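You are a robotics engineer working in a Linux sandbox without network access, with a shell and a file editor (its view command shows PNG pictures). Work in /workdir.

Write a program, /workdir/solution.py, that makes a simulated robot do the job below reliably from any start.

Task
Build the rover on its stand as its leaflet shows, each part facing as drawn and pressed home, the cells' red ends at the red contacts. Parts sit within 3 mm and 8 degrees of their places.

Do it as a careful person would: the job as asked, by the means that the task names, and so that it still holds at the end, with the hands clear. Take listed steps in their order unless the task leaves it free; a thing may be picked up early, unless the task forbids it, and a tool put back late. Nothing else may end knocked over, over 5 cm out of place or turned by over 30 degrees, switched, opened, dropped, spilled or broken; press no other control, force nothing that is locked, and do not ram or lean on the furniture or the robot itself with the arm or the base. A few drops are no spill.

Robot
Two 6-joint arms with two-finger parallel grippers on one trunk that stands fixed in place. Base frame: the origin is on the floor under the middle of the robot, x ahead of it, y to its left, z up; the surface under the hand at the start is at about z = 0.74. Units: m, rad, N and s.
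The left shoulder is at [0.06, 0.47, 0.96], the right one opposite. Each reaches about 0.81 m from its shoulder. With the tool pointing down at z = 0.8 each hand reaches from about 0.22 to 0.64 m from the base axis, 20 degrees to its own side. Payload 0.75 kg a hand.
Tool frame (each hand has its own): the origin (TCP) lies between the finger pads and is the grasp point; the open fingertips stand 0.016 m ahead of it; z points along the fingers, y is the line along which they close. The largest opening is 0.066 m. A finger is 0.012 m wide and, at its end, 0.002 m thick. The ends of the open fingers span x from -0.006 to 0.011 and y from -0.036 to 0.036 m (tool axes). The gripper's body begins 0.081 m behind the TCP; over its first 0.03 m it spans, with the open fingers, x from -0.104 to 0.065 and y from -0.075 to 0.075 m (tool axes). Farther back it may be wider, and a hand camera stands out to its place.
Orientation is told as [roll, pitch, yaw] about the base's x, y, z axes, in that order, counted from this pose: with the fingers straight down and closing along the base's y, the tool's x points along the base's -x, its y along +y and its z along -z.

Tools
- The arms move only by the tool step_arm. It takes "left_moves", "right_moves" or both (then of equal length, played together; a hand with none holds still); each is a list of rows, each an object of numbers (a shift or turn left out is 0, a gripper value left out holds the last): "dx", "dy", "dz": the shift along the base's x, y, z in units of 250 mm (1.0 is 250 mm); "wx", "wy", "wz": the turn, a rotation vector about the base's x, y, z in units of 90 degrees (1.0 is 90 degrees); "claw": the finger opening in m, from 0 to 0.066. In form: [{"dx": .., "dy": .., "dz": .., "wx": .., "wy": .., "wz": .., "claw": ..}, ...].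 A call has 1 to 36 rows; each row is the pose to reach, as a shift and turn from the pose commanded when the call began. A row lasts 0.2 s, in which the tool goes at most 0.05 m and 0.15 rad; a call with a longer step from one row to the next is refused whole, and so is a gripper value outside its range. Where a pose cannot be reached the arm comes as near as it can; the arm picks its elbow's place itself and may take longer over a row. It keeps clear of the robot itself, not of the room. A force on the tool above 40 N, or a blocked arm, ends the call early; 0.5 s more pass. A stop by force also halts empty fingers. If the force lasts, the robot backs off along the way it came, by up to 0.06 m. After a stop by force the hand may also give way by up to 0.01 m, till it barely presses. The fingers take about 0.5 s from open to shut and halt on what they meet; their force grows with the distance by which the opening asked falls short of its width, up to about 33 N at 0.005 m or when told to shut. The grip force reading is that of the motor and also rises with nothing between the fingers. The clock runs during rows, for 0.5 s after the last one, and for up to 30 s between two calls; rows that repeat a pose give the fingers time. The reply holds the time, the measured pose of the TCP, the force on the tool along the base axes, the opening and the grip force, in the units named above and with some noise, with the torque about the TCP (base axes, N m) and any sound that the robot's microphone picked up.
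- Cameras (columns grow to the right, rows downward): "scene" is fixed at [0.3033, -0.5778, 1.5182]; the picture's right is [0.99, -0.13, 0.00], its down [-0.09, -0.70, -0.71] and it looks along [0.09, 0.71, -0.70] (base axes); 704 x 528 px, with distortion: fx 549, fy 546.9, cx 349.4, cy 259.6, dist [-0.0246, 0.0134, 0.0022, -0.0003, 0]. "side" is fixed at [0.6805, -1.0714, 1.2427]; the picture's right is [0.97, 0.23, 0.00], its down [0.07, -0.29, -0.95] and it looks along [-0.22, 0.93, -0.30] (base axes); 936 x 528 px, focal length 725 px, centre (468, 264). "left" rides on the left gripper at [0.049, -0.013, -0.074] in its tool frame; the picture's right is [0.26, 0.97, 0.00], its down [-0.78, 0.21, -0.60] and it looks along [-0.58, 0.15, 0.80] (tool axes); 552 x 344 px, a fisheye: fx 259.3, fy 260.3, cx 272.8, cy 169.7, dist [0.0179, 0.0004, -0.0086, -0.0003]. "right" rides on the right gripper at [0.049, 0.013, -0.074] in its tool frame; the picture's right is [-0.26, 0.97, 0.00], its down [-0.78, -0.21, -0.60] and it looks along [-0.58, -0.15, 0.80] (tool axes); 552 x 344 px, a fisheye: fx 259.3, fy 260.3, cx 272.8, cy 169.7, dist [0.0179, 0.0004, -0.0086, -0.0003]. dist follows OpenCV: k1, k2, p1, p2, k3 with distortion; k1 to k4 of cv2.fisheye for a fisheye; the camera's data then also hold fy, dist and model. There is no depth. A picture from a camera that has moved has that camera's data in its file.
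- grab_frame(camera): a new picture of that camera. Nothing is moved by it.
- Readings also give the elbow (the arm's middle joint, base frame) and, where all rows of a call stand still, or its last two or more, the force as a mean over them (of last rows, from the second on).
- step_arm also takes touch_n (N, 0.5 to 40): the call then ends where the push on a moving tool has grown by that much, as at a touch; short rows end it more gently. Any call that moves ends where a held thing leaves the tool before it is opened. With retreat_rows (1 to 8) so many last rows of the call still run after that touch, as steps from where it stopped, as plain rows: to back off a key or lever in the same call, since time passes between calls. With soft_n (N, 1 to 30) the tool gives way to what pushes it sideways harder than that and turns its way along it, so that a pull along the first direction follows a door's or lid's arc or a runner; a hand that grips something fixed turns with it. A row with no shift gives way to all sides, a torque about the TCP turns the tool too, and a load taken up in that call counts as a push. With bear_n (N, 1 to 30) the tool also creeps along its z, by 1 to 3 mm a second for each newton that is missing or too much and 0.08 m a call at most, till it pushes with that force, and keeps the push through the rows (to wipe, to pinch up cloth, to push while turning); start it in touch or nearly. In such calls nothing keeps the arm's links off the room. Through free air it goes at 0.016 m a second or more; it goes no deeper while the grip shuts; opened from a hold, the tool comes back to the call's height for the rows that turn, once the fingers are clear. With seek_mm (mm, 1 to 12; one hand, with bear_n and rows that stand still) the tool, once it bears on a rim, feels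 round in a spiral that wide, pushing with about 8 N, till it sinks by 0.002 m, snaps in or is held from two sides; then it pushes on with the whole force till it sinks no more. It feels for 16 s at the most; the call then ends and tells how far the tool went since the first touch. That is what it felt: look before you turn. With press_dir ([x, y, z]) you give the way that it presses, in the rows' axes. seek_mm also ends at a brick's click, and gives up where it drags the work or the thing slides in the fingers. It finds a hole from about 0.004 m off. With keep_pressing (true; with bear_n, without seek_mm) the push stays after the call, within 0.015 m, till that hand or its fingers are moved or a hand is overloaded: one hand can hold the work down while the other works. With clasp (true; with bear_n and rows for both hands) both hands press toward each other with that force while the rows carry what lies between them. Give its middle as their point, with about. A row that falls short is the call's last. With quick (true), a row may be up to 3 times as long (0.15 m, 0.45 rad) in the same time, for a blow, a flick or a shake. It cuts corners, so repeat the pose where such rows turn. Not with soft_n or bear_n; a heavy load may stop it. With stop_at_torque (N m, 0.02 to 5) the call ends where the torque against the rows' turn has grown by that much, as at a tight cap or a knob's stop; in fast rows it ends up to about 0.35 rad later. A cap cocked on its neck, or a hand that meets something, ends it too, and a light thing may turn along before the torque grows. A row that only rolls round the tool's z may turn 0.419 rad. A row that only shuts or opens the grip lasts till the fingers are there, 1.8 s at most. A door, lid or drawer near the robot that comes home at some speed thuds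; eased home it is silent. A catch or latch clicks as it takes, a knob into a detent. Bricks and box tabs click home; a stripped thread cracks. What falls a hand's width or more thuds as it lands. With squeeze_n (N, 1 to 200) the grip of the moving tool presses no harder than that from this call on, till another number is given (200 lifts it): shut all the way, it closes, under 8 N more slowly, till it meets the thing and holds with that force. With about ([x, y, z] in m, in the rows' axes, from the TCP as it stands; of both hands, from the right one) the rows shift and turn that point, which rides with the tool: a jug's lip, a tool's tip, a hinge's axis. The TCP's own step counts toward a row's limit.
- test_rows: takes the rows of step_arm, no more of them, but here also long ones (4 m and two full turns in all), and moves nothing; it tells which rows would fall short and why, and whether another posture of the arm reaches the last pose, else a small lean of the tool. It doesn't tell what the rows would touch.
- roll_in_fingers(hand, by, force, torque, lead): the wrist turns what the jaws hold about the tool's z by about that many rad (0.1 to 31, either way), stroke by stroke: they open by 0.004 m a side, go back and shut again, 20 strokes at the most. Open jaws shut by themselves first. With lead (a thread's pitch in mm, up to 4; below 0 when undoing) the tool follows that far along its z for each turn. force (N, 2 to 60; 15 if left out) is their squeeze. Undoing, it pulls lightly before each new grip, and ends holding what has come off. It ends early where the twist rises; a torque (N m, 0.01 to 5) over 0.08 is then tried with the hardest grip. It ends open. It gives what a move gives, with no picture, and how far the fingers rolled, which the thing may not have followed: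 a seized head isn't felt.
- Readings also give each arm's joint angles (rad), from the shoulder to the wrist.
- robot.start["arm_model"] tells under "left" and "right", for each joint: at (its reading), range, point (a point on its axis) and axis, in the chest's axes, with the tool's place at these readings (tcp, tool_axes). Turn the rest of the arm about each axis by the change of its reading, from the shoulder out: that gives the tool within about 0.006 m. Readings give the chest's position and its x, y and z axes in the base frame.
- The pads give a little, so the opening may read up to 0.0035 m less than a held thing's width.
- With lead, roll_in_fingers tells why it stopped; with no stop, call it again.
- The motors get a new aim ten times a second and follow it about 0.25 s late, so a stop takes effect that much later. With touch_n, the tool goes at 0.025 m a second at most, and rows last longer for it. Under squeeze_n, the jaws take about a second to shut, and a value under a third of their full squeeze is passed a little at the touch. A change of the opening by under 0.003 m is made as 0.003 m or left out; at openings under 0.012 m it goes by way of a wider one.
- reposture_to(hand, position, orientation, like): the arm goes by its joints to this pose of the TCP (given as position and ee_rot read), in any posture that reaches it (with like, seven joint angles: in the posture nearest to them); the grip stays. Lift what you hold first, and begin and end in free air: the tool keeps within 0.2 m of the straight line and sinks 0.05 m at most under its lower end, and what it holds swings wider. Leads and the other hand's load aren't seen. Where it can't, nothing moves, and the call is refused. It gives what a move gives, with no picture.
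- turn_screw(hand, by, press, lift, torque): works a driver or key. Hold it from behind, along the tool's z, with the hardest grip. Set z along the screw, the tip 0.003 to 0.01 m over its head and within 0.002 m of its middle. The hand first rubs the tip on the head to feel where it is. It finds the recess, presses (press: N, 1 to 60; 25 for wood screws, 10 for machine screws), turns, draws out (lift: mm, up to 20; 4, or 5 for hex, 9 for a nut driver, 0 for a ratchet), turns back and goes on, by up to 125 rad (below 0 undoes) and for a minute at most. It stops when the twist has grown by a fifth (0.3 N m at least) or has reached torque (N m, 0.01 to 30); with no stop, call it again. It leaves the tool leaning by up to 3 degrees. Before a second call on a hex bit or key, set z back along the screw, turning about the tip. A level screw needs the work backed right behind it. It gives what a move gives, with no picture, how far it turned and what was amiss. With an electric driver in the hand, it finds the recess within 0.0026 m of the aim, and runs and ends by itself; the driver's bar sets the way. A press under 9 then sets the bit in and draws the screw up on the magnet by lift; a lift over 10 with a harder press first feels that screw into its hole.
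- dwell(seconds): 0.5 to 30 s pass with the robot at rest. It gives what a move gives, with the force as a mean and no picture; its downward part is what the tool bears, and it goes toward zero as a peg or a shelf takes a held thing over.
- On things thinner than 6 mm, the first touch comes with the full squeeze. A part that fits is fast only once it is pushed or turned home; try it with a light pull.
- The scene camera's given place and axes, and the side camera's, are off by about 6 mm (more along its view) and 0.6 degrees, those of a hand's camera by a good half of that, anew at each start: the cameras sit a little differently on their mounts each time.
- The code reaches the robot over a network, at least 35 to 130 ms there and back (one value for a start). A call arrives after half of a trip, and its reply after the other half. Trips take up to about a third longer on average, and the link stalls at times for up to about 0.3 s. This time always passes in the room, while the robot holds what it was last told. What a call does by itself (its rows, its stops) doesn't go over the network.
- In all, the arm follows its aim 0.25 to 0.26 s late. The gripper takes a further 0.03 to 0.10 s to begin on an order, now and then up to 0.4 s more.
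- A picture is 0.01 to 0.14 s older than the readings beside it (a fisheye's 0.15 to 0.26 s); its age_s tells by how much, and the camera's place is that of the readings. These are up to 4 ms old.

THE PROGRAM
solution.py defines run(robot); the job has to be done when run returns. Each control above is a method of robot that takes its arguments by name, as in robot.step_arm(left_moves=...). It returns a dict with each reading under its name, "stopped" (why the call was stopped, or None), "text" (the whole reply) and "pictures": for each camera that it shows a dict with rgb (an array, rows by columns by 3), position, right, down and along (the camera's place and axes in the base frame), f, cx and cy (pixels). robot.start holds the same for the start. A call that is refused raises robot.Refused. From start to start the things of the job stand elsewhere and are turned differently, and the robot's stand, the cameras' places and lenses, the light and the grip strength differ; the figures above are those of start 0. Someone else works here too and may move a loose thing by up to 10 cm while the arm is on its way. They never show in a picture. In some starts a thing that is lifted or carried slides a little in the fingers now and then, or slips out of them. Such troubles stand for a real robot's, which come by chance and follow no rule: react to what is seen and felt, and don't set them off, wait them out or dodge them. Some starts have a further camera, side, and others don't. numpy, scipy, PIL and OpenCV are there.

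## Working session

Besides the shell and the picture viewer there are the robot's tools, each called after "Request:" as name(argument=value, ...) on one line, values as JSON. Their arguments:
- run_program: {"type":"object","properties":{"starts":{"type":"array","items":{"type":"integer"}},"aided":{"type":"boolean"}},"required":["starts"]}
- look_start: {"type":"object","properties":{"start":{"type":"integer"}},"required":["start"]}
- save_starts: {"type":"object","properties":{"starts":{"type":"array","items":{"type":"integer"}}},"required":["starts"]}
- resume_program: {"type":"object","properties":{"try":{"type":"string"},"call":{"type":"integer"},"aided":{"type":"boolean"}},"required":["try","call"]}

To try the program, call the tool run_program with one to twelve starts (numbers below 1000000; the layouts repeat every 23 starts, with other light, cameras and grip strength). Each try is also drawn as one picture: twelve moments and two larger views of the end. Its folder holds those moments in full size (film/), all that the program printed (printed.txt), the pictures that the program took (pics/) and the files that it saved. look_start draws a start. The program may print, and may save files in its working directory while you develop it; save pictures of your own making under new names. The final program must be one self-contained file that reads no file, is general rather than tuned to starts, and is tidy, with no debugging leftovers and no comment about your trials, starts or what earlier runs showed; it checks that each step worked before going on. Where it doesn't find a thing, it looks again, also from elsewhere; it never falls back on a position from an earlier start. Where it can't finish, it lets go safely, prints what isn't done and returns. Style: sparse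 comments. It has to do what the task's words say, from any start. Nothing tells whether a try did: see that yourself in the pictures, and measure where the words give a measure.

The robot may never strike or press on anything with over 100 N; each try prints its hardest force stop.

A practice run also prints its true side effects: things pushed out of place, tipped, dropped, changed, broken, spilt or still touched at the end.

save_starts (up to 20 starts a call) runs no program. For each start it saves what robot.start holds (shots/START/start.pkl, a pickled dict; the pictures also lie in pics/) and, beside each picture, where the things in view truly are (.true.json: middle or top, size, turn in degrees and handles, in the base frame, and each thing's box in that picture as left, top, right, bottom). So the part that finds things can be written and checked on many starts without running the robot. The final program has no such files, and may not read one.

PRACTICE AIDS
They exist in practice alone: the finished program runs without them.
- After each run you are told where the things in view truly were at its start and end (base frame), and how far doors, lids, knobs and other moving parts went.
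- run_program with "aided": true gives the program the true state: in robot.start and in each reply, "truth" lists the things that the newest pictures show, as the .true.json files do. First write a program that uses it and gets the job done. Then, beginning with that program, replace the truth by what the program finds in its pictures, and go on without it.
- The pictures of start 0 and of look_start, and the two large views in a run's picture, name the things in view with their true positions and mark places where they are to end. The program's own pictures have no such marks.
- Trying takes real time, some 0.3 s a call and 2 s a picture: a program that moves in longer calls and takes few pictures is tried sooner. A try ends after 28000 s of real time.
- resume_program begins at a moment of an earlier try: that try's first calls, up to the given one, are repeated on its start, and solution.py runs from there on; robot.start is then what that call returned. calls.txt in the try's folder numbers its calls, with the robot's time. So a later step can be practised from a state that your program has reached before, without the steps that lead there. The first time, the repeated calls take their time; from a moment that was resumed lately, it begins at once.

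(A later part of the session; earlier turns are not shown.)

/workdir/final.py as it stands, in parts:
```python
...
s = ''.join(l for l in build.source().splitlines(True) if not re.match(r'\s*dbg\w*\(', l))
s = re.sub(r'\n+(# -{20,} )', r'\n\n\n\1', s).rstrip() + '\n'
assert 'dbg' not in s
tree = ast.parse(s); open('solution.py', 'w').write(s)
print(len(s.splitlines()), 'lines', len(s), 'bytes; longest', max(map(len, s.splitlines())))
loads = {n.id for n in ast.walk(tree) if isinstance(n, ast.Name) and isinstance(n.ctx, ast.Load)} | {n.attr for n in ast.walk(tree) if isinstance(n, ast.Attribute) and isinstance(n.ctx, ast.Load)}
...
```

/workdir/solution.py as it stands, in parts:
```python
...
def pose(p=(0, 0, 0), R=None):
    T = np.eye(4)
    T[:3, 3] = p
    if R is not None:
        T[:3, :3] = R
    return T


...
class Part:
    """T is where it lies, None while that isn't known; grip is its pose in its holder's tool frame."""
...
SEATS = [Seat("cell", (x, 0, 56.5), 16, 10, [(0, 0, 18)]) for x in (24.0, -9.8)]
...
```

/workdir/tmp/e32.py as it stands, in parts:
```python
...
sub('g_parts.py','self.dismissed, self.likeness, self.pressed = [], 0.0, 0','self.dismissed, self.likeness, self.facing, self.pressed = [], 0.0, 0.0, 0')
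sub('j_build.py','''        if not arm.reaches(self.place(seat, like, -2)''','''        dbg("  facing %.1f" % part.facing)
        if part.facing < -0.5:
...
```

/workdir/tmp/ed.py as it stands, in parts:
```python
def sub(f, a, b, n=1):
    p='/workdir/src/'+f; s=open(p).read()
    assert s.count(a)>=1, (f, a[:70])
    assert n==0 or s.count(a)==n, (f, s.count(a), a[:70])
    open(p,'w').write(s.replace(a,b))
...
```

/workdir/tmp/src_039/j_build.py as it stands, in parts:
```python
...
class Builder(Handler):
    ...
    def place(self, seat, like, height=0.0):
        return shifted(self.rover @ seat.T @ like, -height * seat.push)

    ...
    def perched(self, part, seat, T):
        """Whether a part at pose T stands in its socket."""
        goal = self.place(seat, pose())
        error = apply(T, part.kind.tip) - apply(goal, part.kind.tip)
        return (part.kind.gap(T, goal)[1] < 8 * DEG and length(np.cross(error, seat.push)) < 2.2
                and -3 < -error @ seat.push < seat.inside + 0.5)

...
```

```bash
cd /workdir; cat src/i_plan.py
```

```text
# ---------------------------------------------------------------- planning

HANDOVER, RELAY, DETOUR, SKEW = 6.0, 5.0, 25.0, 0.14
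SKEWS = [(0, 0)], [(15, 0), (-15, 0), (0, 12), (0, -12)], [(24, 0), (-24, 0), (0, 18), (0, -18)]
OPEN, RELEASE, STANDOFF, STROKE_GAP, PLATE = 9.0, 4.0, 35.0, 9.0, 4.5
BACK = pose((0, 0, -STANDOFF))


def hardship(arm, Ts, widths, opening, obstacles, also=(), slack=0.0, leeway=0.0):
    """How awkward and how tight each tool pose is; inf where it, or it shifted in these ways, can't be taken.

    The hand may seem to overlap things by slack for nothing, and by leeway more at a price."""
    shape = Ts.shape[:-2]
    Ts, widths = Ts.reshape(-1, 4, 4), np.broadcast_to(widths, shape).ravel()
    index = np.flatnonzero(Ts[:, 2, 3] - 110 * Ts[:, 2, 2] > 25)
    cost, q = np.full(len(Ts), np.inf), np.zeros((len(Ts), 6))
    q[index], cost[index] = arm.strain(Ts[index])
    for shift in also:
        index = np.flatnonzero(np.isfinite(cost))
        cost[index] += 0.2 * arm.strain(poses(Ts[index, :3, 3] + shift, Ts[index, :3, :3]))[1]
    for T in arm.shunned:
        cost += 3 * np.exp(-(length(Ts[:, :3, 3] - T[:3, 3]) / 25) ** 2 - 2 * ((Ts[:, :3, :3] - T[:3, :3]) ** 2).sum((1, 2)))
    room = np.full(len(Ts), 5.0)
    for extra in (None, *{opening, 0}):
        index = np.flatnonzero(np.isfinite(cost) & (room > -leeway))
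        for k in np.array_split(index, len(index) // 3000 + 1):
            spheres = arm.limb(q[k]) if extra is None else hand_at(Ts[k], widths[k] + extra, arm.side)
            room[k] = np.minimum(room[k], clearance(obstacles, *spheres, 5) + slack)
    return (cost + tightness(room + leeway) + 4 * np.maximum(0.2 - room, 0)).reshape(shape)


def skewed(Ts, skew):
    """Tool poses turned about their pads, by angles about the vertical and about the level line across the jaws."""
    R = about(2, np.full(Ts.shape[:-2], skew[0] * DEG))
    if skew[1]:
        across = unit(np.cross(Ts[..., :3, 1], EZ)).reshape(-1, 3)
        R = R @ Rotation.from_rotvec(across * skew[1] * DEG).as_matrix().reshape(R.shape)
    R = R @ Ts[..., :3, :3]
    return poses(Ts[..., :3, :3] @ PAD + Ts[..., :3, 3] - R @ PAD, R)


def misfit(body, Ts, widths, opening):
    """What it costs that skewed fingers close beside a body rather than on it; inf where they don't go round it."""
    miss = 0
    for side in (-1, 1):
        pads = (Ts[:, :3, :3] @ (PAD + np.outer(side * (widths / 2 - 1), EY))[..., None])[..., 0] + Ts[:, :3, 3]
        miss = np.maximum(miss, clearance(body, pads[:, None], np.zeros(1), 10))
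    free = clearance(body, *hand_at(Ts, widths + opening), 3) > 0.5
    return np.where(free & (miss < 4), (miss / 2) ** 2, np.inf)


def touches(arm, spots, costs, way, obstacles, avoid=None):
    """Tool poses that press the shut fingertips on one of the spots, the points that touch and the costs; best first."""
    R = np.array([swing(EZ, d) for d in sphere_points(400) if d @ way > 0.4])[:, None] @ about(2, np.arange(12) * np.pi / 6)
    # Both fingers share the push: one alone, lying at a slant, digs in.
    R = np.tile(R[np.abs(R[..., 1] @ way) < 0.36], (len(spots), 1, 1))
    spots, costs = (np.repeat(x, len(R) // len(x), 0) for x in (spots, costs))
    tips = (1.8, 0, 16) + (4.9, 2.1, 0) * np.clip(6 * way @ R, -1, 1)
    Ts = poses(spots - (R @ tips[..., None])[..., 0], R)
    costs = costs + (np.arccos(np.clip(R[..., 2] @ way, -1, 1)) / (45 * DEG)) ** 2
    costs += hardship(arm, poses(Ts[:, :3, 3] - 3 * way, R), 0.0, 0, obstacles, [-30 * way, 25 * way])
    some = np.flatnonzero(np.isfinite(costs))
    if avoid and len(some):
        hand, limb = hand_at(Ts[some], 0.0, arm.side), arm.limb(arm.strain(Ts[some])[0])
        room = np.minimum(sphere_gap(*hand, *avoid), sphere_gap(*limb, *avoid))
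        costs[some] += 3 * tightness((room - 15) / 25 + 0.2)
    some = np.argsort(costs)[:np.isfinite(costs).sum()]
    return Ts[some], tips[some], costs[some]


def unsteadiness(helper, seat):
    """What it costs that the arm which is to hold the chassis down stands far from the rests."""
    return seat.overhangs * np.clip((length(RESTS - helper.chain.shoulder[:2]).min() - 690) / 5, 0, 7)


class Plan:
    """What each grasp of a part costs each arm on the way to its goal, regrasps included.

    The goal is one of several poses of the part; in this plain plan, any place on the mat."""

    def __init__(self, bench, part):
        self.bench, self.part, self.kind, self.grasps, self.sweeps = bench, part, part.kind, part.kind.grasps, 0
        self.values = {arm: self.ending(arm, self.grasps.Ts, self.grasps.widths).min(1) for arm in bench.arms}

    def ending(self, arm, Gs, widths, slack=0.0):
        """The cost of bringing the part to each of its goals with each grasp."""
        return np.minimum(lying_cost(self.kind, Gs, widths), RELAY)[:, None]

    def things(self, *but):
        return [body for body in self.bench.obstacles(self.part, *but) if body[0] is not BENCH]

    def worth(self, arm):
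        return self.values[arm] + self.grasps.costs

    def takers(self, arm, G, width):
        """Grasps with which the other arm could take the part over: costs, indices and poses in the part's frame."""
        taker, grasps, symmetries = self.bench.other(arm), self.grasps, self.kind.symmetries
        index = grasps.best(self.worth(taker), 600 // len(symmetries))
        index = np.union1d(index, np.argsort(self.worth(taker))[:600 // len(symmetries)])
        Gs, index = (symmetries @ grasps.Ts[index, None]).reshape(-1, 4, 4), index.repeat(len(symmetries))
        facing = Gs[:, :3, 2] @ G[:3, 2]
        cost = HANDOVER + self.worth(taker)[index] + 1.5 * (1 + facing) ** 2
        keep = np.flatnonzero(np.isfinite(cost) & (facing < 0.3) & ~self.kind.edgewise(Gs))
        keep = keep[np.argsort(cost[keep])[:450]]
        mine, sizes = hand_at(np.array([G, G]), np.array([width - 2, width + RELEASE]), arm.side)
        theirs = hand_at(Gs[keep], grasps.widths[index[keep]] + OPEN / 2, taker.side)
        room = sphere_gap(*theirs, mine.reshape(-1, 3), np.tile(sizes, 2) + 2)
        # Jaws that close the same way must not reach in between each other.
        shut = sphere_gap(*hand_at(Gs[keep], np.array(0.0), taker.side), *hand_at(G, np.array(0.0), arm.side))
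        nested = (np.abs(Gs[keep, :3, 1] @ G[:3, 1]) > 0.6) & (shut < 3)
        cost = cost[keep] + tightness(~nested * room / 3)
        order = np.argsort(cost)[:np.isfinite(cost).sum()]
        return cost[order], index[keep[order]], Gs[keep[order]]

    def lying_value(self):
        return RELAY + min((self.worth(arm) + self.grasps.laying).min() for arm in self.values)

    def sweep(self, favourites):
        """Allows for one more regrasp."""
        lying, updates = self.lying_value(), {}
        for arm, values in self.values.items():
            updates[arm] = np.minimum(values, lying + self.grasps.laying)
            spread = self.grasps.best(self.grasps.costs + self.grasps.laying, 24)
            for k in np.union1d(self.grasps.best(favourites[arm], 24), spread):
                if updates[arm][k] > HANDOVER + self.worth(self.bench.other(arm)).min():
                    updates[arm][k] = self.takers(arm, self.grasps.Ts[k], self.grasps.widths[k])[0].min(initial=updates[arm][k])
        self.values, self.sweeps = updates, self.sweeps + 1

    def reaching(self, arm, Ts, widths, opening):
        """What it costs to bring the open fingers from the standoff to each tool pose, and to lift them from there."""
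        obstacles, leeway, widths = self.bench.obstacles(self.part), self.bench.leeway, np.broadcast_to(widths, Ts.shape[:-2])
        cost = hardship(arm, Ts, widths, opening, obstacles, [25 * EZ], leeway=leeway)
        for share in (1, 0.4):
            ok = np.isfinite(cost)
            cost[ok] += 0.2 * hardship(arm, Ts[ok] @ pose(share * BACK[:3, 3]), widths[ok] + opening, 0, obstacles, leeway=leeway)
        ok = np.isfinite(cost)
        cost[ok] += 4 * (clearance(obstacles, *hand_at(pose(25 * EZ) @ Ts[ok], widths[ok], arm.side), 3) < 1)
        return cost

    def picking(self, arm, T, index, skew=(0, 0)):
        """What it costs to take the part from pose T with these grasps, in each of its like poses."""
        Ts = skewed(T @ self.kind.symmetries @ self.grasps.Ts[index, None], skew)
        widths, opening = np.broadcast_to(self.grasps.widths[index, None], Ts.shape[:2]), OPEN + 0.3 * np.abs(skew).sum()
        cost = self.reaching(arm, Ts, widths, opening)
        if any(skew):
            ok = np.isfinite(cost)
            cost[ok] += misfit([(self.part.shape, T)], Ts[ok], widths[ok], opening)
        return cost + 1 + Ts[..., 2, 2] + SKEW * np.abs(skew) @ (1, 1.5)

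    def hidden(self, arm, T):
        """The share of the part that the hand's camera can't see from the standoff of a tool pose."""
        eye = (T @ BACK @ arm.mount)[:3, 3]
        sight = apply(self.part.T, self.kind.skin) - eye
        return np.mean(cast(self.bench.bodies(self.part), eye, unit(sight))[0] < length(sight) - 3)

    def picks(self):
        """The ways to pick the part up, best first: cost, arm, grasp, its width and its skew."""
        arms, grasps, everything, found = self.bench.arms, self.grasps, np.arange(len(self.grasps.Ts)), []
        for skews in SKEWS:
            if min((cost.min() for *_, cost in found), default=np.inf) > 3:
                found += [(arm, skew, self.picking(arm, self.part.T, everything, skew)) for arm in arms for skew in skews]
        favourites = {arm: np.min([cost.min(1) for other, _, cost in found if other is arm], 0) + grasps.costs for arm in arms}
        least = min(favourites[arm].min() for arm in arms) + min(self.worth(arm).min() for arm in arms)
        while self.sweeps < 3:
            if min((favourites[arm] + self.values[arm]).min() for arm in arms) <= least + RELAY + (RELAY + 3) * self.sweeps:
                break
            self.sweep(favourites)
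        ways = []
        for arm, skew, cost in found:
            # A grasp with no known way onward still gets the part out to where it can be laid down.
            total = cost + np.minimum(self.worth(arm), grasps.costs + DETOUR)[:, None]
            for k in grasps.best(total.min(1), 12):
                for like in np.argsort(total[k])[:np.isfinite(total[k]).sum()][:7:3]:
                    ways.append((total[k, like], arm, self.kind.symmetries[like] @ grasps.Ts[k], grasps.widths[k], skew))
        ways = [(cost + 8 * self.hidden(arm, skewed(self.part.T @ G, skew)) ** 2, arm, G, width, skew)
                for cost, arm, G, width, skew in sorted(ways, key=lambda way: way[0])[:60]]
        return sorted(ways, key=lambda way: way[0])

    def meetings(self, arm, G, width):
        """Poses of the part in the air at which the other arm can take it, with that arm's grasp; best first."""
        taker, obstacles, found = self.bench.other(arm), self.bench.obstacles(self.part), []
        costs, index, Gs = self.takers(arm, G, width)
        middle = (arm.chain.shoulder + taker.chain.shoulder) / 2 * (1, 1, 0)
        spots = middle + RANDOM.uniform((230, -200, 70), (480, 200, 240), (6000, 3))
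        Ts = poses(spots, Rotation.random(len(spots), random_state=RANDOM).as_matrix())
        risk, Ts = Ts[:, 2, 3] / 150 + overhang(Ts[:, :3, 3]).clip(0) / 12, Ts @ pose(-apply(G, PAD))
        own = arm.strain(Ts @ G)[1] + risk
        Ts, own = Ts[np.isfinite(own)], own[np.isfinite(own)]
        for k in np.sort(np.unique(self.grasps.family[index], return_index=True)[1])[:6]:
            wide = self.grasps.widths[index[k]]
            cost = costs[k] + own + taker.strain(Ts @ Gs[k])[1] + taker.strain(Ts @ Gs[k] @ BACK)[1]
            some = np.argsort(cost)[:min(60, np.isfinite(cost).sum())]
            for hand, grasp, gap in ((arm, G, width), (taker, Gs[k], wide)):
                centres, radii = hand_at(Ts[some] @ grasp, gap + OPEN, hand.side)
                cost[some] += tightness(clearance(obstacles, centres, radii + 25) / 10)
                cost[some] += hardship(hand, Ts[some] @ grasp @ BACK, gap, OPEN, obstacles)
            found += [(cost[j], Ts[j], Gs[k], wide) for j in some if np.isfinite(cost[j])]
        return sorted(found, key=lambda way: way[0])

    def lay_downs(self, arm, G, width, flat=True):
        """Costs of leaving the part on a free spot of the mat, on its safe side or on any, and these poses."""
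        kind, things, heights = self.kind, self.things(), np.outer((4, 40), EZ)
        spots = RANDOM.uniform((-175, -375, 0), (250, 375, 0), (6000, 3))
        spots = spots[clearance(things, spots[:, None] + heights, np.ones(2), 40) > np.median(kind.shape.half) + 6]
        spots = np.resize(spots, (6000, 3))
        R = np.resize(kind.lying[:3, :3] if flat else kind.rests, (len(spots), 3, 3))
        R = about(2, RANDOM.uniform(0, 2 * np.pi, len(R))) @ R @ RANDOM.choice(kind.symmetries, len(R))[:, :3, :3]
        if not flat:
            R[1::3] = Rotation.random(len(R[1::3]), random_state=RANDOM).as_matrix()
        Ts = kind.laid(R, spots)
        lifts = RANDOM.choice((0, 2.5), len(Ts))
        cost = lifts / 2 + self.reaching(arm, poses(Ts[:, :3, 3] + np.outer(lifts, EZ), Ts[:, :3, :3]) @ G, width, OPEN)
        cost += np.maximum(np.abs(spots[:, :2] - (20, 0)) - (140, 290), 0).sum(1) / 30
        cost += (np.maximum(self.bench.remoteness(spots) - 570, 0) / 28) ** 2
        cost += (not flat) * ((Ts[:, 2, :3] @ kind.centre + Ts[:, 2, 3]) / 3 + 3 * kind.unrest(Ts))
        cost, Ts = cost[np.isfinite(cost)][:1500], Ts[np.isfinite(cost)][:1500]
        if not len(Ts):
            return cost, Ts
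        shadows = (kind.skin @ Ts[:, :3, :3].transpose(0, 2, 1) + Ts[:, None, :3, 3]) * (1, 1, 0)
        room = np.min([clearance(things, shadows + height, np.ones(len(kind.skin)), 20) for height in heights], 0)
        on_mat = (shadows[..., 0] > -188).all(1) & (np.abs(shadows[..., 1]) < 388).all(1)
        cost += np.where(on_mat & (room > 6), (20 - room) / 6, np.inf)
        for height in (0, 30):
            cost += (15 - clearance(things, *hand_at(pose(height * EZ) @ Ts @ G, np.full(len(Ts), width), arm.side), 15)) / 10
        best = np.argsort(cost)[:min(400, np.isfinite(cost).sum())]
        return cost[best], Ts[best]

    def relays(self, arm, G, width):
        """Poses on the mat in which to leave the part for a better grasp, with their costs; best first."""
        cost, Ts = self.lay_downs(arm, G, width)
        onward = np.full(len(Ts), np.inf)
        for taker in self.values:
            index = self.grasps.best(self.worth(taker) + self.grasps.laying, 12)
            tools = Ts[:, None, None] @ self.kind.symmetries @ self.grasps.Ts[index, None]
            rough = taker.strain(tools)[1] + 2 * (1 + tools[..., 2, 2]) + np.where(tools[..., 2, 2] < -0.6, 0, np.inf)
            rough = (rough.min(2) + self.worth(taker)[index]).min(1, initial=np.inf)
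            for j in np.argsort(cost + rough)[:min(12, np.isfinite(rough).sum())]:
                onward[j] = min(onward[j], (self.picking(taker, Ts[j], index).min(1) + self.worth(taker)[index]).min())
        cost = RELAY + cost + onward
        return [(cost[j], Ts[j]) for j in np.argsort(cost)[:np.isfinite(cost).sum()]]


class Seating(Plan):
    """The goals are the part's like poses in its seat."""

    def __init__(self, bench, part, seat):
        self.seat, self.goals = seat, part.kind.symmetries
        super().__init__(bench, part)

    def ending(self, arm, Gs, widths, slack=0.0):
        seat, goal = self.seat, self.bench.rover @ self.seat.T
        Ts = goal @ self.goals @ Gs[:, None]
        reach = Ts[..., :3, :3] @ PAD + Ts[..., :3, 3] - apply(goal, self.kind.tip)
        moment, lean = np.cross(reach, seat.push), np.arccos(np.clip(Ts[..., :3, 2] @ seat.push, -1, 1))
        cost = (0.1 * np.abs((moment * Ts[..., :3, 1]).sum(-1)) + 0.04 * length(moment) + (lean / (48 * DEG)) ** 2
                + 0.03 * np.maximum(np.abs(reach @ seat.push) - 30, 0) + unsteadiness(self.bench.other(arm), seat))
        if not self.kind.round:
            # A camera that looks straight down the part can't tell how it leans.
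            sight = unit(apply(goal, self.kind.tip) - (Ts @ arm.mount)[..., :3, 3])
            cost += 2 * np.exp(-(np.arccos(np.clip(sight @ seat.push, -1, 1)) / (18 * DEG)) ** 2)
        obstacles, leeway = self.bench.obstacles(self.part), self.bench.leeway / 2
        widths = np.broadcast_to(widths[:, None], cost.shape)
        shifts = [-(seat.depth + 25) * seat.push, (10 - 15 * seat.push[2]) * seat.push]
        cost += hardship(arm, Ts, widths, RELEASE, obstacles, shifts, slack, leeway)
        for share in (1, 0.5):
            ok, away = np.isfinite(cost), pose(share * shifts[0])
            cost[ok] += 0.1 * hardship(arm, away @ Ts[ok], widths[ok], 0, obstacles, (), slack - share, leeway)
        return cost


class Raking(Plan):
    """The goals are strokes in which a long part, stood on end, pushes another one to where it is easier to take."""

    def __init__(self, bench, stick, part):
        self.bench, self.part, self.goals, self.costs = bench, stick, [], []
        things = self.things(part)
        ways = [distance * rot(angle * DEG * EZ)[:, 0] for angle in range(0, 360, 15) for distance in (40, 70, 100, 130)]
        for cost, way in sorted(((self.pushing(part, things, way), way) for way in ways), key=lambda pair: pair[0]):
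            if cost < np.inf and len(self.goals) < 80 and all(length(way - other) > 40 for _, other in self.goals):
                for extra, T in self.stances(part, things, way):
                    self.goals.append((T, way))
                    self.costs.append(cost + extra)
        if not self.goals:
            raise Trouble(f"the {part.name} can't be raked in")
        super().__init__(bench, stick)

    def pushing(self, part, things, way):
        """What it costs to have a part pushed this way: less where it ends near the robot and far from other things."""
        skin, end = apply(part.T, part.skin) - self.bench.sunk(part) * EZ, part.middle + way
        shifts = [way + 45 * EZ] + [share * way + 2.5 * EZ for share in np.linspace(1, 15 / length(way), 10)]
        room = clearance(things, skin + np.array(shifts)[:, None], np.ones(len(skin)), 40)
        remoteness, farthest = self.bench.remoteness(end), max(self.bench.remoteness(part.middle) - 15, 620)
        if room.min() < 0 or (np.abs(end[:2] - (50, 0)) > (220, 390)).any() or remoteness > farthest:
            return np.inf
        return max(remoteness - 600, 0) / 12 + 60 / (room[:2].min() + 5) + length(way) / 100

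    def stances(self, part, things, way):
        """Costs and poses of the stick behind a part from which it is free to go that way."""
        shape, heading = self.part.shape, swing(EX, unit(way + 0.01 * EY))
        skin, centre = apply(part.T, part.skin) - self.bench.sunk(part) * EZ, apply(part.T, part.kind.centre) * (1, 1, 0)
        behind, axis = ((centre - skin) @ unit(way)).max() + STROKE_GAP, np.eye(3)[shape.half.argmax()]
        path = np.linspace(0, 1, 10)[:, None, None] * (way + STROKE_GAP * unit(way)) + 4 * EZ
        for foot, spin, tilt in itertools.product((-axis, axis), range(4), (0, 25)):
            R = rot(-tilt * DEG * EY) @ heading @ rot(spin * np.pi / 2 * EZ) @ swing(foot, -EZ)
            points = shape.points @ R.T
            sole = points[points[:, 2] < points[:, 2].min() + 8] @ heading
            toe = heading @ (sole[:, 0].max() + behind, (sole[:, 1].min() + sole[:, 1].max()) / 2, sole[:, 2].min())
            for floor in (0, PLATE)[:1 + (skin[:, 2].max() > 2 * PLATE + 1)]:
                T = pose(centre + floor * EZ - toe, R)
                if clearance(things, apply(T, self.part.skin) + path, np.ones(len(self.part.skin)), 8).min() > 3:
                    yield 15 / np.ptp(sole[:, 1]) + tilt / 25 + floor / 3, T
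                    break

    def ending(self, arm, Gs, widths, slack=0.0):
        starts, ways = map(np.array, zip(*self.goals))
        cost = np.tile(self.costs, (len(Gs), 1))
        for share in (0, 1.1, 0.5):
            g, k = np.nonzero(np.isfinite(cost))
            Ts = poses(starts[k, :3, 3] + share * ways[k], starts[k, :3, :3]) @ Gs[g]
            # A stick may lean a little, which stretches the reach.
            Ts[:, :3, 3] += 4 * slack * unit(arm.chain.shoulder - Ts[:, :3, 3])
            cost[g, k] += hardship(arm, Ts, widths[g], 0, self.bench.obstacles(self.part), [35 * EZ], slack - 3) / 2
        return cost
```

```bash
cd /workdir; ls; ls tries 2>/dev/null | tail -20; grep -n "edge\|inside" src/g_parts.py src/a_geom.py src/c_models.py src/h_search.py | head -30
```

```text
BA.py
V.py
body.py
build.py
dev.py
final.py
lib.py
mkresume.py
models_dev.py
pics
runs
shots
solution.py
src
start0
t_data.py
t_dev.py
t_fuse.py
t_joint.py
t_press.py
t_undo.py
tmp
vdev.py
src/g_parts.py:8:    def __init__(self, solids, keys, underside, pinches, turns=1, axis=EZ, flips=False, edge=(0, 0, 0)):
src/g_parts.py:10:        self.pinches, self.edge = pinches, edge
src/g_parts.py:32:    def edgewise(self, Gs):
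src/g_parts.py:33:        """Whether grasps hold the part by a thin edge, which a hard squeeze could shoot out of the fingers."""
src/g_parts.py:34:        return np.abs(Gs[..., :3, 1] @ self.edge) > 0.9
src/g_parts.py:159:        ("x", (0, 0, 13.5), (2.5, 5, 6.5), 0.8), ("z", (0, 0, 10), (2.5, 5, 10), 1.5)], 2, edge=EZ),
src/g_parts.py:193:    def __init__(self, name, at, depth, inside, tops, push=-EZ):
src/g_parts.py:194:        self.name, self.T, self.depth, self.inside, self.tops, self.push = name, pose(at), depth, inside, tops, push
src/a_geom.py:127:    """Planes of the convex hull, and its edges as (vertex, vertex, plane, plane)."""
src/a_geom.py:131:    edges = [(*np.delete(h.simplices[i], k), face[i], face[j])
src/a_geom.py:134:    return planes, np.array(edges)
src/a_geom.py:138:    """Convex solids, some with a hole through them, and points along their edges."""
src/a_geom.py:147:                found, edges = hull(points)
src/a_geom.py:150:                for i, j, a, b in edges:
src/h_search.py:24:    return np.mean(picture.inside(pixels) & (sample(picture.backdrop[0], pixels) > reach - 12))
src/h_search.py:33:        light, shown = picture.tones(sample(picture.smooth, pixels))[:, 0], picture.inside(pixels)
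src/h_search.py:56:            shown = picture.inside(pixels) & (sample(picture.backdrop[0], pixels) > reach - 15) & (scale > 0.45)
src/h_search.py:61:        """Places where the pictures agree on a kind's colours, or on unexplained edges; best first."""
src/h_search.py:67:                if picture.inside(corners).any() and np.ptp(corners, axis=0).max() < 400:
src/h_search.py:193:        part.T = fit_edges(part.shape, Ts[0], [(p, p.bodies) for p in views], belief(4, 6), (6, 4, 2), gap=2, slack=0.8)[0]
src/h_search.py:224:        found, *_ = fit_edges(shape, Ts[0], [(p, p.bodies) for p in pictures], M.T @ prior @ M, (5, 3, 2), T, 2, 0.3)
```

```bash
cd /workdir; sed -n 150,210p src/g_parts.py; grep -h "unsnapped fuse\|pressed home fuse\|lies fuse [0-9]\.[0-9] " -r runs/03[0-8]*/printed.txt | head -60; for f in runs/03[0-8]*/printed.txt; do n=$(grep -c "peck fuse" $f); echo -n "$n "; done
```

```text
    "motor board": Kind(motor_board(), ("red", "blue"), -EX, [
        ("y", (0, 0, 8.3), (12, 20, 0.8), 0.5), ("y", (-7, 0, 13.5), (4.3, 19.3, 5.2), 0.3),
        ("x", (-7, 0, 14), (4.3, 5, 4.7), 0.5), ("x", (0, 0, 8.3), (12, 14, 0.8), 0.7),
        ("z", (7, 0, 8.5), (4, 5, 1.0), 2), ("y", (0, 0, 3.7), (2.2, 12.5, 3.7), 0.7)]),
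    "range sensor": Kind(range_sensor(), ("teal",), -EX, [
        ("y", (0, 0, 21.5), (1.2, 22.5, 10.5), 0), ("x", (-6.2, 13, 21.8), (7.4, 5.4, 5.4), 0.3),
        ("x", (-6.2, -13, 21.8), (7.4, 5.4, 5.4), 0.3), ("y", (0, 0, 3), (1.2, 5, 3), 1.4)]),
    "fuse": Kind(fuse(), ("pink",), EX, [
        ("y", (0, 0, 15), (2.5, 9.5, 5), 0), ("y", (0, 0, 10), (2.5, 9.5, 3), 0.3),
        ("x", (0, 0, 13.5), (2.5, 5, 6.5), 0.8), ("z", (0, 0, 10), (2.5, 5, 10), 1.5)], 2, edge=EZ),
    "heat sink": Kind(heat_sink(), ("copper",), -EZ, [("y", (0, 0, 8), (10, 10, 8), 0), ("z", (0, 0, 8), (10, 10, 8), 1)], 4),
    "lamp": Kind(lamp(), ("orange",), -EZ, [("y", (0, 0, 14), (4, 7, 6), 0), ("y", (0, 0, 4), (3, 3.5, 4), 1.5)], 24),
    "scanner": Kind(scanner(), ("white",), -EZ, [("y", (0, 0, 23), (4, 21, 11), 0), ("y", (0, 0, 6), (4, 6, 5.4), 1.5)], 24),
    "mast": Kind(mast(), (), -EX, [("y", (0, 0, 43), (5.4, 7, 28), 0), ("x", (0, 0, 43), (8, 5.4, 28), 0),
                                   ("y", (0, 0, 88), (9, 17, 13), 0.1), ("x", (0, 0, 98), (9, 13, 4), 0.8)]),
}


class Part:
    """T is where it lies, None while that isn't known; grip is its pose in its holder's tool frame."""

    def __init__(self, name):
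        self.name, self.kind = name, KINDS[name]
        self.shape, self.skin = self.kind.shape, self.kind.skin
        self.T = self.holder = self.grip = self.width = self.pinched = self.seat = None
        self.dismissed, self.likeness, self.facing, self.pressed = [], 0.0, 0.0, 0

    def taken(self, arm, grip, width, likeness):
        arm.load, self.holder, self.grip, self.width, self.likeness = self, arm, grip, width, likeness
        self.pinched = apply(inv(grip), PAD)

    @property
    def middle(self):
        return apply(self.T, self.shape.middle)


# A push beyond the end of the stand tips the chassis, unless a fingertip holds it down on one of the rests.
STAND_END, RESTS = -65.7, np.array([(74, 0), (42.6, 7), (42.6, -7)])


class Seat:
    """A part's place on the chassis: how high above it the part meets the rim and is surely in, and where to press it."""

    def __init__(self, name, at, depth, inside, tops, push=-EZ):
        self.name, self.T, self.depth, self.inside, self.tops, self.push = name, pose(at), depth, inside, tops, push
        self.overhangs = at[0] < STAND_END


SEATS = [Seat("cell", (x, 0, 56.5), 16, 10, [(0, 0, 18)]) for x in (24.0, -9.8)]
SEATS += [Seat("fuse", (63.8, -28.8, 56.2), 7, 4.2, [(0, 0, 20)])]
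SEATS += [Seat("lamp", (-58.55, y, 55.4), 8, 4.8, [(0, 0, 24)]) for y in (-30.75, 30.75)]
SEATS += [Seat("computer", (7.1, 0, 81.5), 6, 2.8, [(6, 0, 2.4), (-12, 0, 1.6)]),
          Seat("heat sink", (13.1, 0, 83.9), 4, 1.8, [(0, 0, 16)]),
          Seat("motor board", (-19.9, 0, 83.6), 7.5, 4.3, [(1, 0, 9.1), (-4.5, 5, 18.7), (-4.5, -5, 18.7)]),
          Seat("scanner", (86.6, 0, 65.5), 12, 8, [(-2, 0, 36)]),
          Seat("bumper", (-104.25, 0, 55.05), 8, 4.8, [(0, 0, 20)]),
          Seat("range sensor", (-81.4, 0, 58.4), 11, 7, [(0, 0, 32)]),
          Seat("mast", (-55.55, 0, 56.45), 12, 8, [(0, 0, 102)])]
SEATS += [Seat("wheel", (x, side * 56.7, 40.7), 12, 7, [(0, side * 9, 7)], -side * EY)
          for side in (-1, 1) for x in (59.0, -44.5)]
RACKED = {"cell": [pose((x, 159.8, 4)) for x in (-75.7, -115.7)], "wheel": [pose((92.2, 171 + 46 * k, 31.7)) for k in range(4)]}
0 0 0 0 0 0 0 0 0 0 0 0 0 0 0 0 0 0 0 0 0 0 0 0 0 0 0 0 0 0 0 0 0 0 0 0 0 0 0 0 
```

```bash
cd /workdir; ls runs | tail -50 | tr '\n' ' '; ls runs/038*/ | head -20; cat build.py | head -60; grep -l "peck fuse" -r runs --include=*.txt | head -50 | tr '\n' ' '
```

```text
032_start148 033_start148 034_start167 034_start168 034_start172 034_start176 034_start177 034_start178 034_start179 034_start181 035_start185 035_start187 035_start188 035_start193 035_start196 035_start203 035_start205 035_start206 036_start184 036_start186 036_start189 036_start190 036_start191 036_start194 036_start197 036_start204 037_start210 037_start215 037_start218 037_start221 037_start222 037_start223 037_start224 037_start225 038_start218 038_start226 038_start227 038_start228 039_start229 039_start230 039_start231 039_start232 039_start233 039_start234 039_start235 039_start236 039_start237 039_start238 039_start239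 039_start240 runs/038_start218/:
calls.txt
dbg.txt
film
film.png
log.pkl
m
pics
printed.txt
sight.txt
solution.py
steps.txt

runs/038_start226/:
calls.txt
dbg.txt
film
film.png
log.pkl
m
import sys,glob
def source(): return ''.join(open(f).read() for f in sorted(glob.glob('/workdir/src/*.py')))
if __name__=='__main__':
    s=source()
    for f in sys.argv[1:]: s+='\n\n'+open(f).read()
    open('/workdir/solution.py','w').write(s); compile(s,'solution.py','exec'); print(len(s.split('\n')),'lines')
runs/029_start152/dbg.txt runs/014_start6/dbg.txt runs/025_start81/dbg.txt runs/016_start3/dbg.txt runs/026_start103/dbg.txt runs/029_start151/dbg.txt runs/034_start167/dbg.txt runs/027_start114/dbg.txt runs/029_start148/dbg.txt runs/036_start204/dbg.txt runs/038_start227/dbg.txt runs/035_start205/dbg.txt runs/018_start3/dbg.txt runs/018_start2/dbg.txt runs/026_start109/dbg.txt runs/022_start66/dbg.txt runs/019_start18/dbg.txt runs/016_start2/dbg.txt runs/028_start121/dbg.txt runs/025_start78/dbg.txt runs/027_start96/dbg.txt runs/036_start189/dbg.txt runs/016_start14/dbg.txt runs/018_start22/dbg.txt runs/028_start124/dbg.txt runs/022_start52/dbg.txt runs/029_start143/dbg.txt runs/025_start71/dbg.txt runs/029_start157/dbg.txt runs/035_start203/dbg.txt runs/019_start21/dbg.txt runs/026_start110/dbg.txt runs/022_start56/dbg.txt runs/027_start105/dbg.txt runs/029_start138/dbg.txt runs/028_start119/dbg.txt runs/026_start107/dbg.txt runs/025_start70/dbg.txt runs/028_start135/dbg.txt runs/016_start12/dbg.txt runs/022_start50/dbg.txt runs/035_start187/dbg.txt runs/035_start193/dbg.txt runs/026_start99/dbg.txt runs/016_start22/dbg.txt runs/035_start206/dbg.txt runs/014_start13/dbg.txt runs/016_start5/dbg.txt runs/036_start186/dbg.txt runs/035_start196/dbg.txt 
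```

```bash
cd /workdir; grep "unsnapped fuse\|pressed home fuse" runs/02[5-9]*/dbg.txt runs/03*/dbg.txt | cut -c1-160; echo; grep -c "peck fuse" runs/02[5-9]*/dbg.txt runs/03*/dbg.txt | awk -F: '{print $2}' | sort | uniq -c
```

```text
runs/025_start71/dbg.txt: 450 c256 p79 unsnapped fuse [-5.8  5.5  4.7 -0.3 -5.8  0.4]
runs/025_start71/dbg.txt: 511 c291 p87 unsnapped fuse [-3.6 -1.2  5.8  1.4  2.5  2.3]
runs/025_start71/dbg.txt: 534 c307 p93 unsnapped fuse [-2.9 -7.5  7.2 -0.5  0.2  1.1]
runs/025_start81/dbg.txt: 410 c246 p64 unsnapped fuse [-2.6  1.9  2.9  0.9  2.4 -0.1]
runs/025_start81/dbg.txt: 442 c271 p68 unsnapped fuse [ 3.2  2.1  2.8  0.6 -3.1  0.1]
runs/025_start81/dbg.txt: 476 c294 p76 unsnapped fuse [ 0.5  0.2  5.2  0.7  2.3 -0.6]
runs/025_start81/dbg.txt: 521 c324 p82 unsnapped fuse [ 5.4  3.8  0.9  0.5 -3.   0.4]
runs/025_start81/dbg.txt: 555 c345 p86 unsnapped fuse [3.6 8.1 3.3 0.2 2.2 0.6]
runs/025_start81/dbg.txt: 580 c364 p92 unsnapped fuse [ 4.2  3.3  3.   0.5 -0.3  2. ]
runs/025_start82/dbg.txt: 484 c288 p72 unsnapped fuse [ 0.5  6.2  9.7  0.6 -6.9  0.7]
runs/025_start82/dbg.txt: 525 c317 p80 unsnapped fuse [-0.1  4.3  8.4  0.9 -9.7  1.3]
runs/025_start82/dbg.txt: 566 c344 p86 unsnapped fuse [ 5.8 -1.6  0.7  0.4 -8.4 -1.5]
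runs/027_start112/dbg.txt: 401 c231 p58 unsnapped fuse [-2.6  1.1  4.   1.5  1.2 -1.3]
runs/027_start112/dbg.txt: 454 c263 p66 unsnapped fuse [-2.2 -3.3  7.1 -0.2  0.6 -0.5]
runs/027_start112/dbg.txt: 492 c284 p70 unsnapped fuse [-2.6 -1.6  8.3  0.5 -0.6 -1.1]
runs/027_start112/dbg.txt: 559 c321 p80 unsnapped fuse [-4.  -3.9  5.7  0.7  0.  -0.5]
runs/027_start112/dbg.txt: 598 c339 p84 unsnapped fuse [ 5.  -5.7  2.1 -0.  -0.3 -0.4]
runs/027_start112/dbg.txt: 657 c366 p88 unsnapped fuse [ 8.8  1.   5.4  1.7 -1.1 -1.3]
runs/028_start118/dbg.txt:1101 c588 p127 unsnapped fuse [ 1.6 -2.6  1.2  1.2  0.9 -0.2]
runs/028_start118/dbg.txt:1138 c607 p131 unsnapped fuse [-2.8 -0.6  7.9 -0.1  0.   0.3]
runs/028_start118/dbg.txt:1172 c626 p135 unsnapped fuse [-3.1 -1.3  8.9  0.9 12.4 -1.4]
runs/028_start118/dbg.txt:1219 c659 p141 unsnapped fuse [ 2.2 -1.5  1.8  1.1 -5.1 -0.7]
runs/028_start118/dbg.txt:1266 c694 p145 unsnapped fuse [ 1.4 -0.4  0.7 -0.   5.1 -1.1]
runs/028_start118/dbg.txt:1305 c721 p152 pressed home fuse True 1.5
runs/035_start203/dbg.txt: 627 c354 p88 unsnapped fuse [-6.2  0.3  0.6  0.7  0.5 -1.8]

      4 0
     62 1
      1 2
      2 4
      1 5
      1 6
      1 7
```

```bash
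cd /workdir/tmp; python - <<'E'
from ed import *
sub('j_build.py','''        """Whether a part at pose T stands in its socket."""
        goal = self.place(seat, pose())
''','''        """Whether a part at pose T stands in its socket; a thin one has to stand deep to bear a fingertip."""
        goal, highest = self.place(seat, pose()), 2.5 if any(part.kind.edge) else seat.inside + 0.5
''')
sub('j_build.py','''and -3 < -error @ seat.push < seat.inside + 0.5)''','''and -3 < -error @ seat.push < highest)''')
sub('i_plan.py','len(index) // 3000 + 1','len(index) // 1500 + 1')
E
cd ..; python final.py; diff tmp/final_039.py solution.py; OMP_NUM_THREADS=1 python - <<'E'
import solution as s, numpy as np
class B(s.Builder):
    def __init__(self): self.rover=s.pose()
b=B()
for seat in s.SEATS[:4]:
    p=s.Part(seat.name)
    print(seat.name,[bool(b.perched(p,seat,b.place(seat,s.pose(),h))) for h in (0,2,4,6,12)])
E
cp solution.py tmp/final_040.py; rm -rf tmp/src_040; cp -r src tmp/src_040; free -m; df -h /workdir | tail -1
```

```text
2901 lines 151209 bytes; longest 130
unused 2893 run
unused local ending slack
unused local ending arm
undefined set()
2048c2048
<         for k in np.array_split(index, len(index) // 3000 + 1):
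---
>         for k in np.array_split(index, len(index) // 1500 + 1):
2781,2782c2781,2782
<         """Whether a part at pose T stands in its socket."""
<         goal = self.place(seat, pose())
---
>         """Whether a part at pose T stands in its socket; a thin one has to stand deep to bear a fingertip."""
>         goal, highest = self.place(seat, pose()), 2.5 if any(part.kind.edge) else seat.inside + 0.5
2785c2785
<                 and -3 < -error @ seat.push < seat.inside + 0.5)
---
>                 and -3 < -error @ seat.push < highest)
cell [True, True, True, True, False]
cell [True, True, True, True, False]
fuse [True, True, False, False, False]
lamp [True, True, True, False, False]
               total        used        free      shared  buff/cache   available
Mem:            3984         441        3334          13         490        3543
Swap:              0           0           0
/dev/vda        252G   22G   60G  27% /
```

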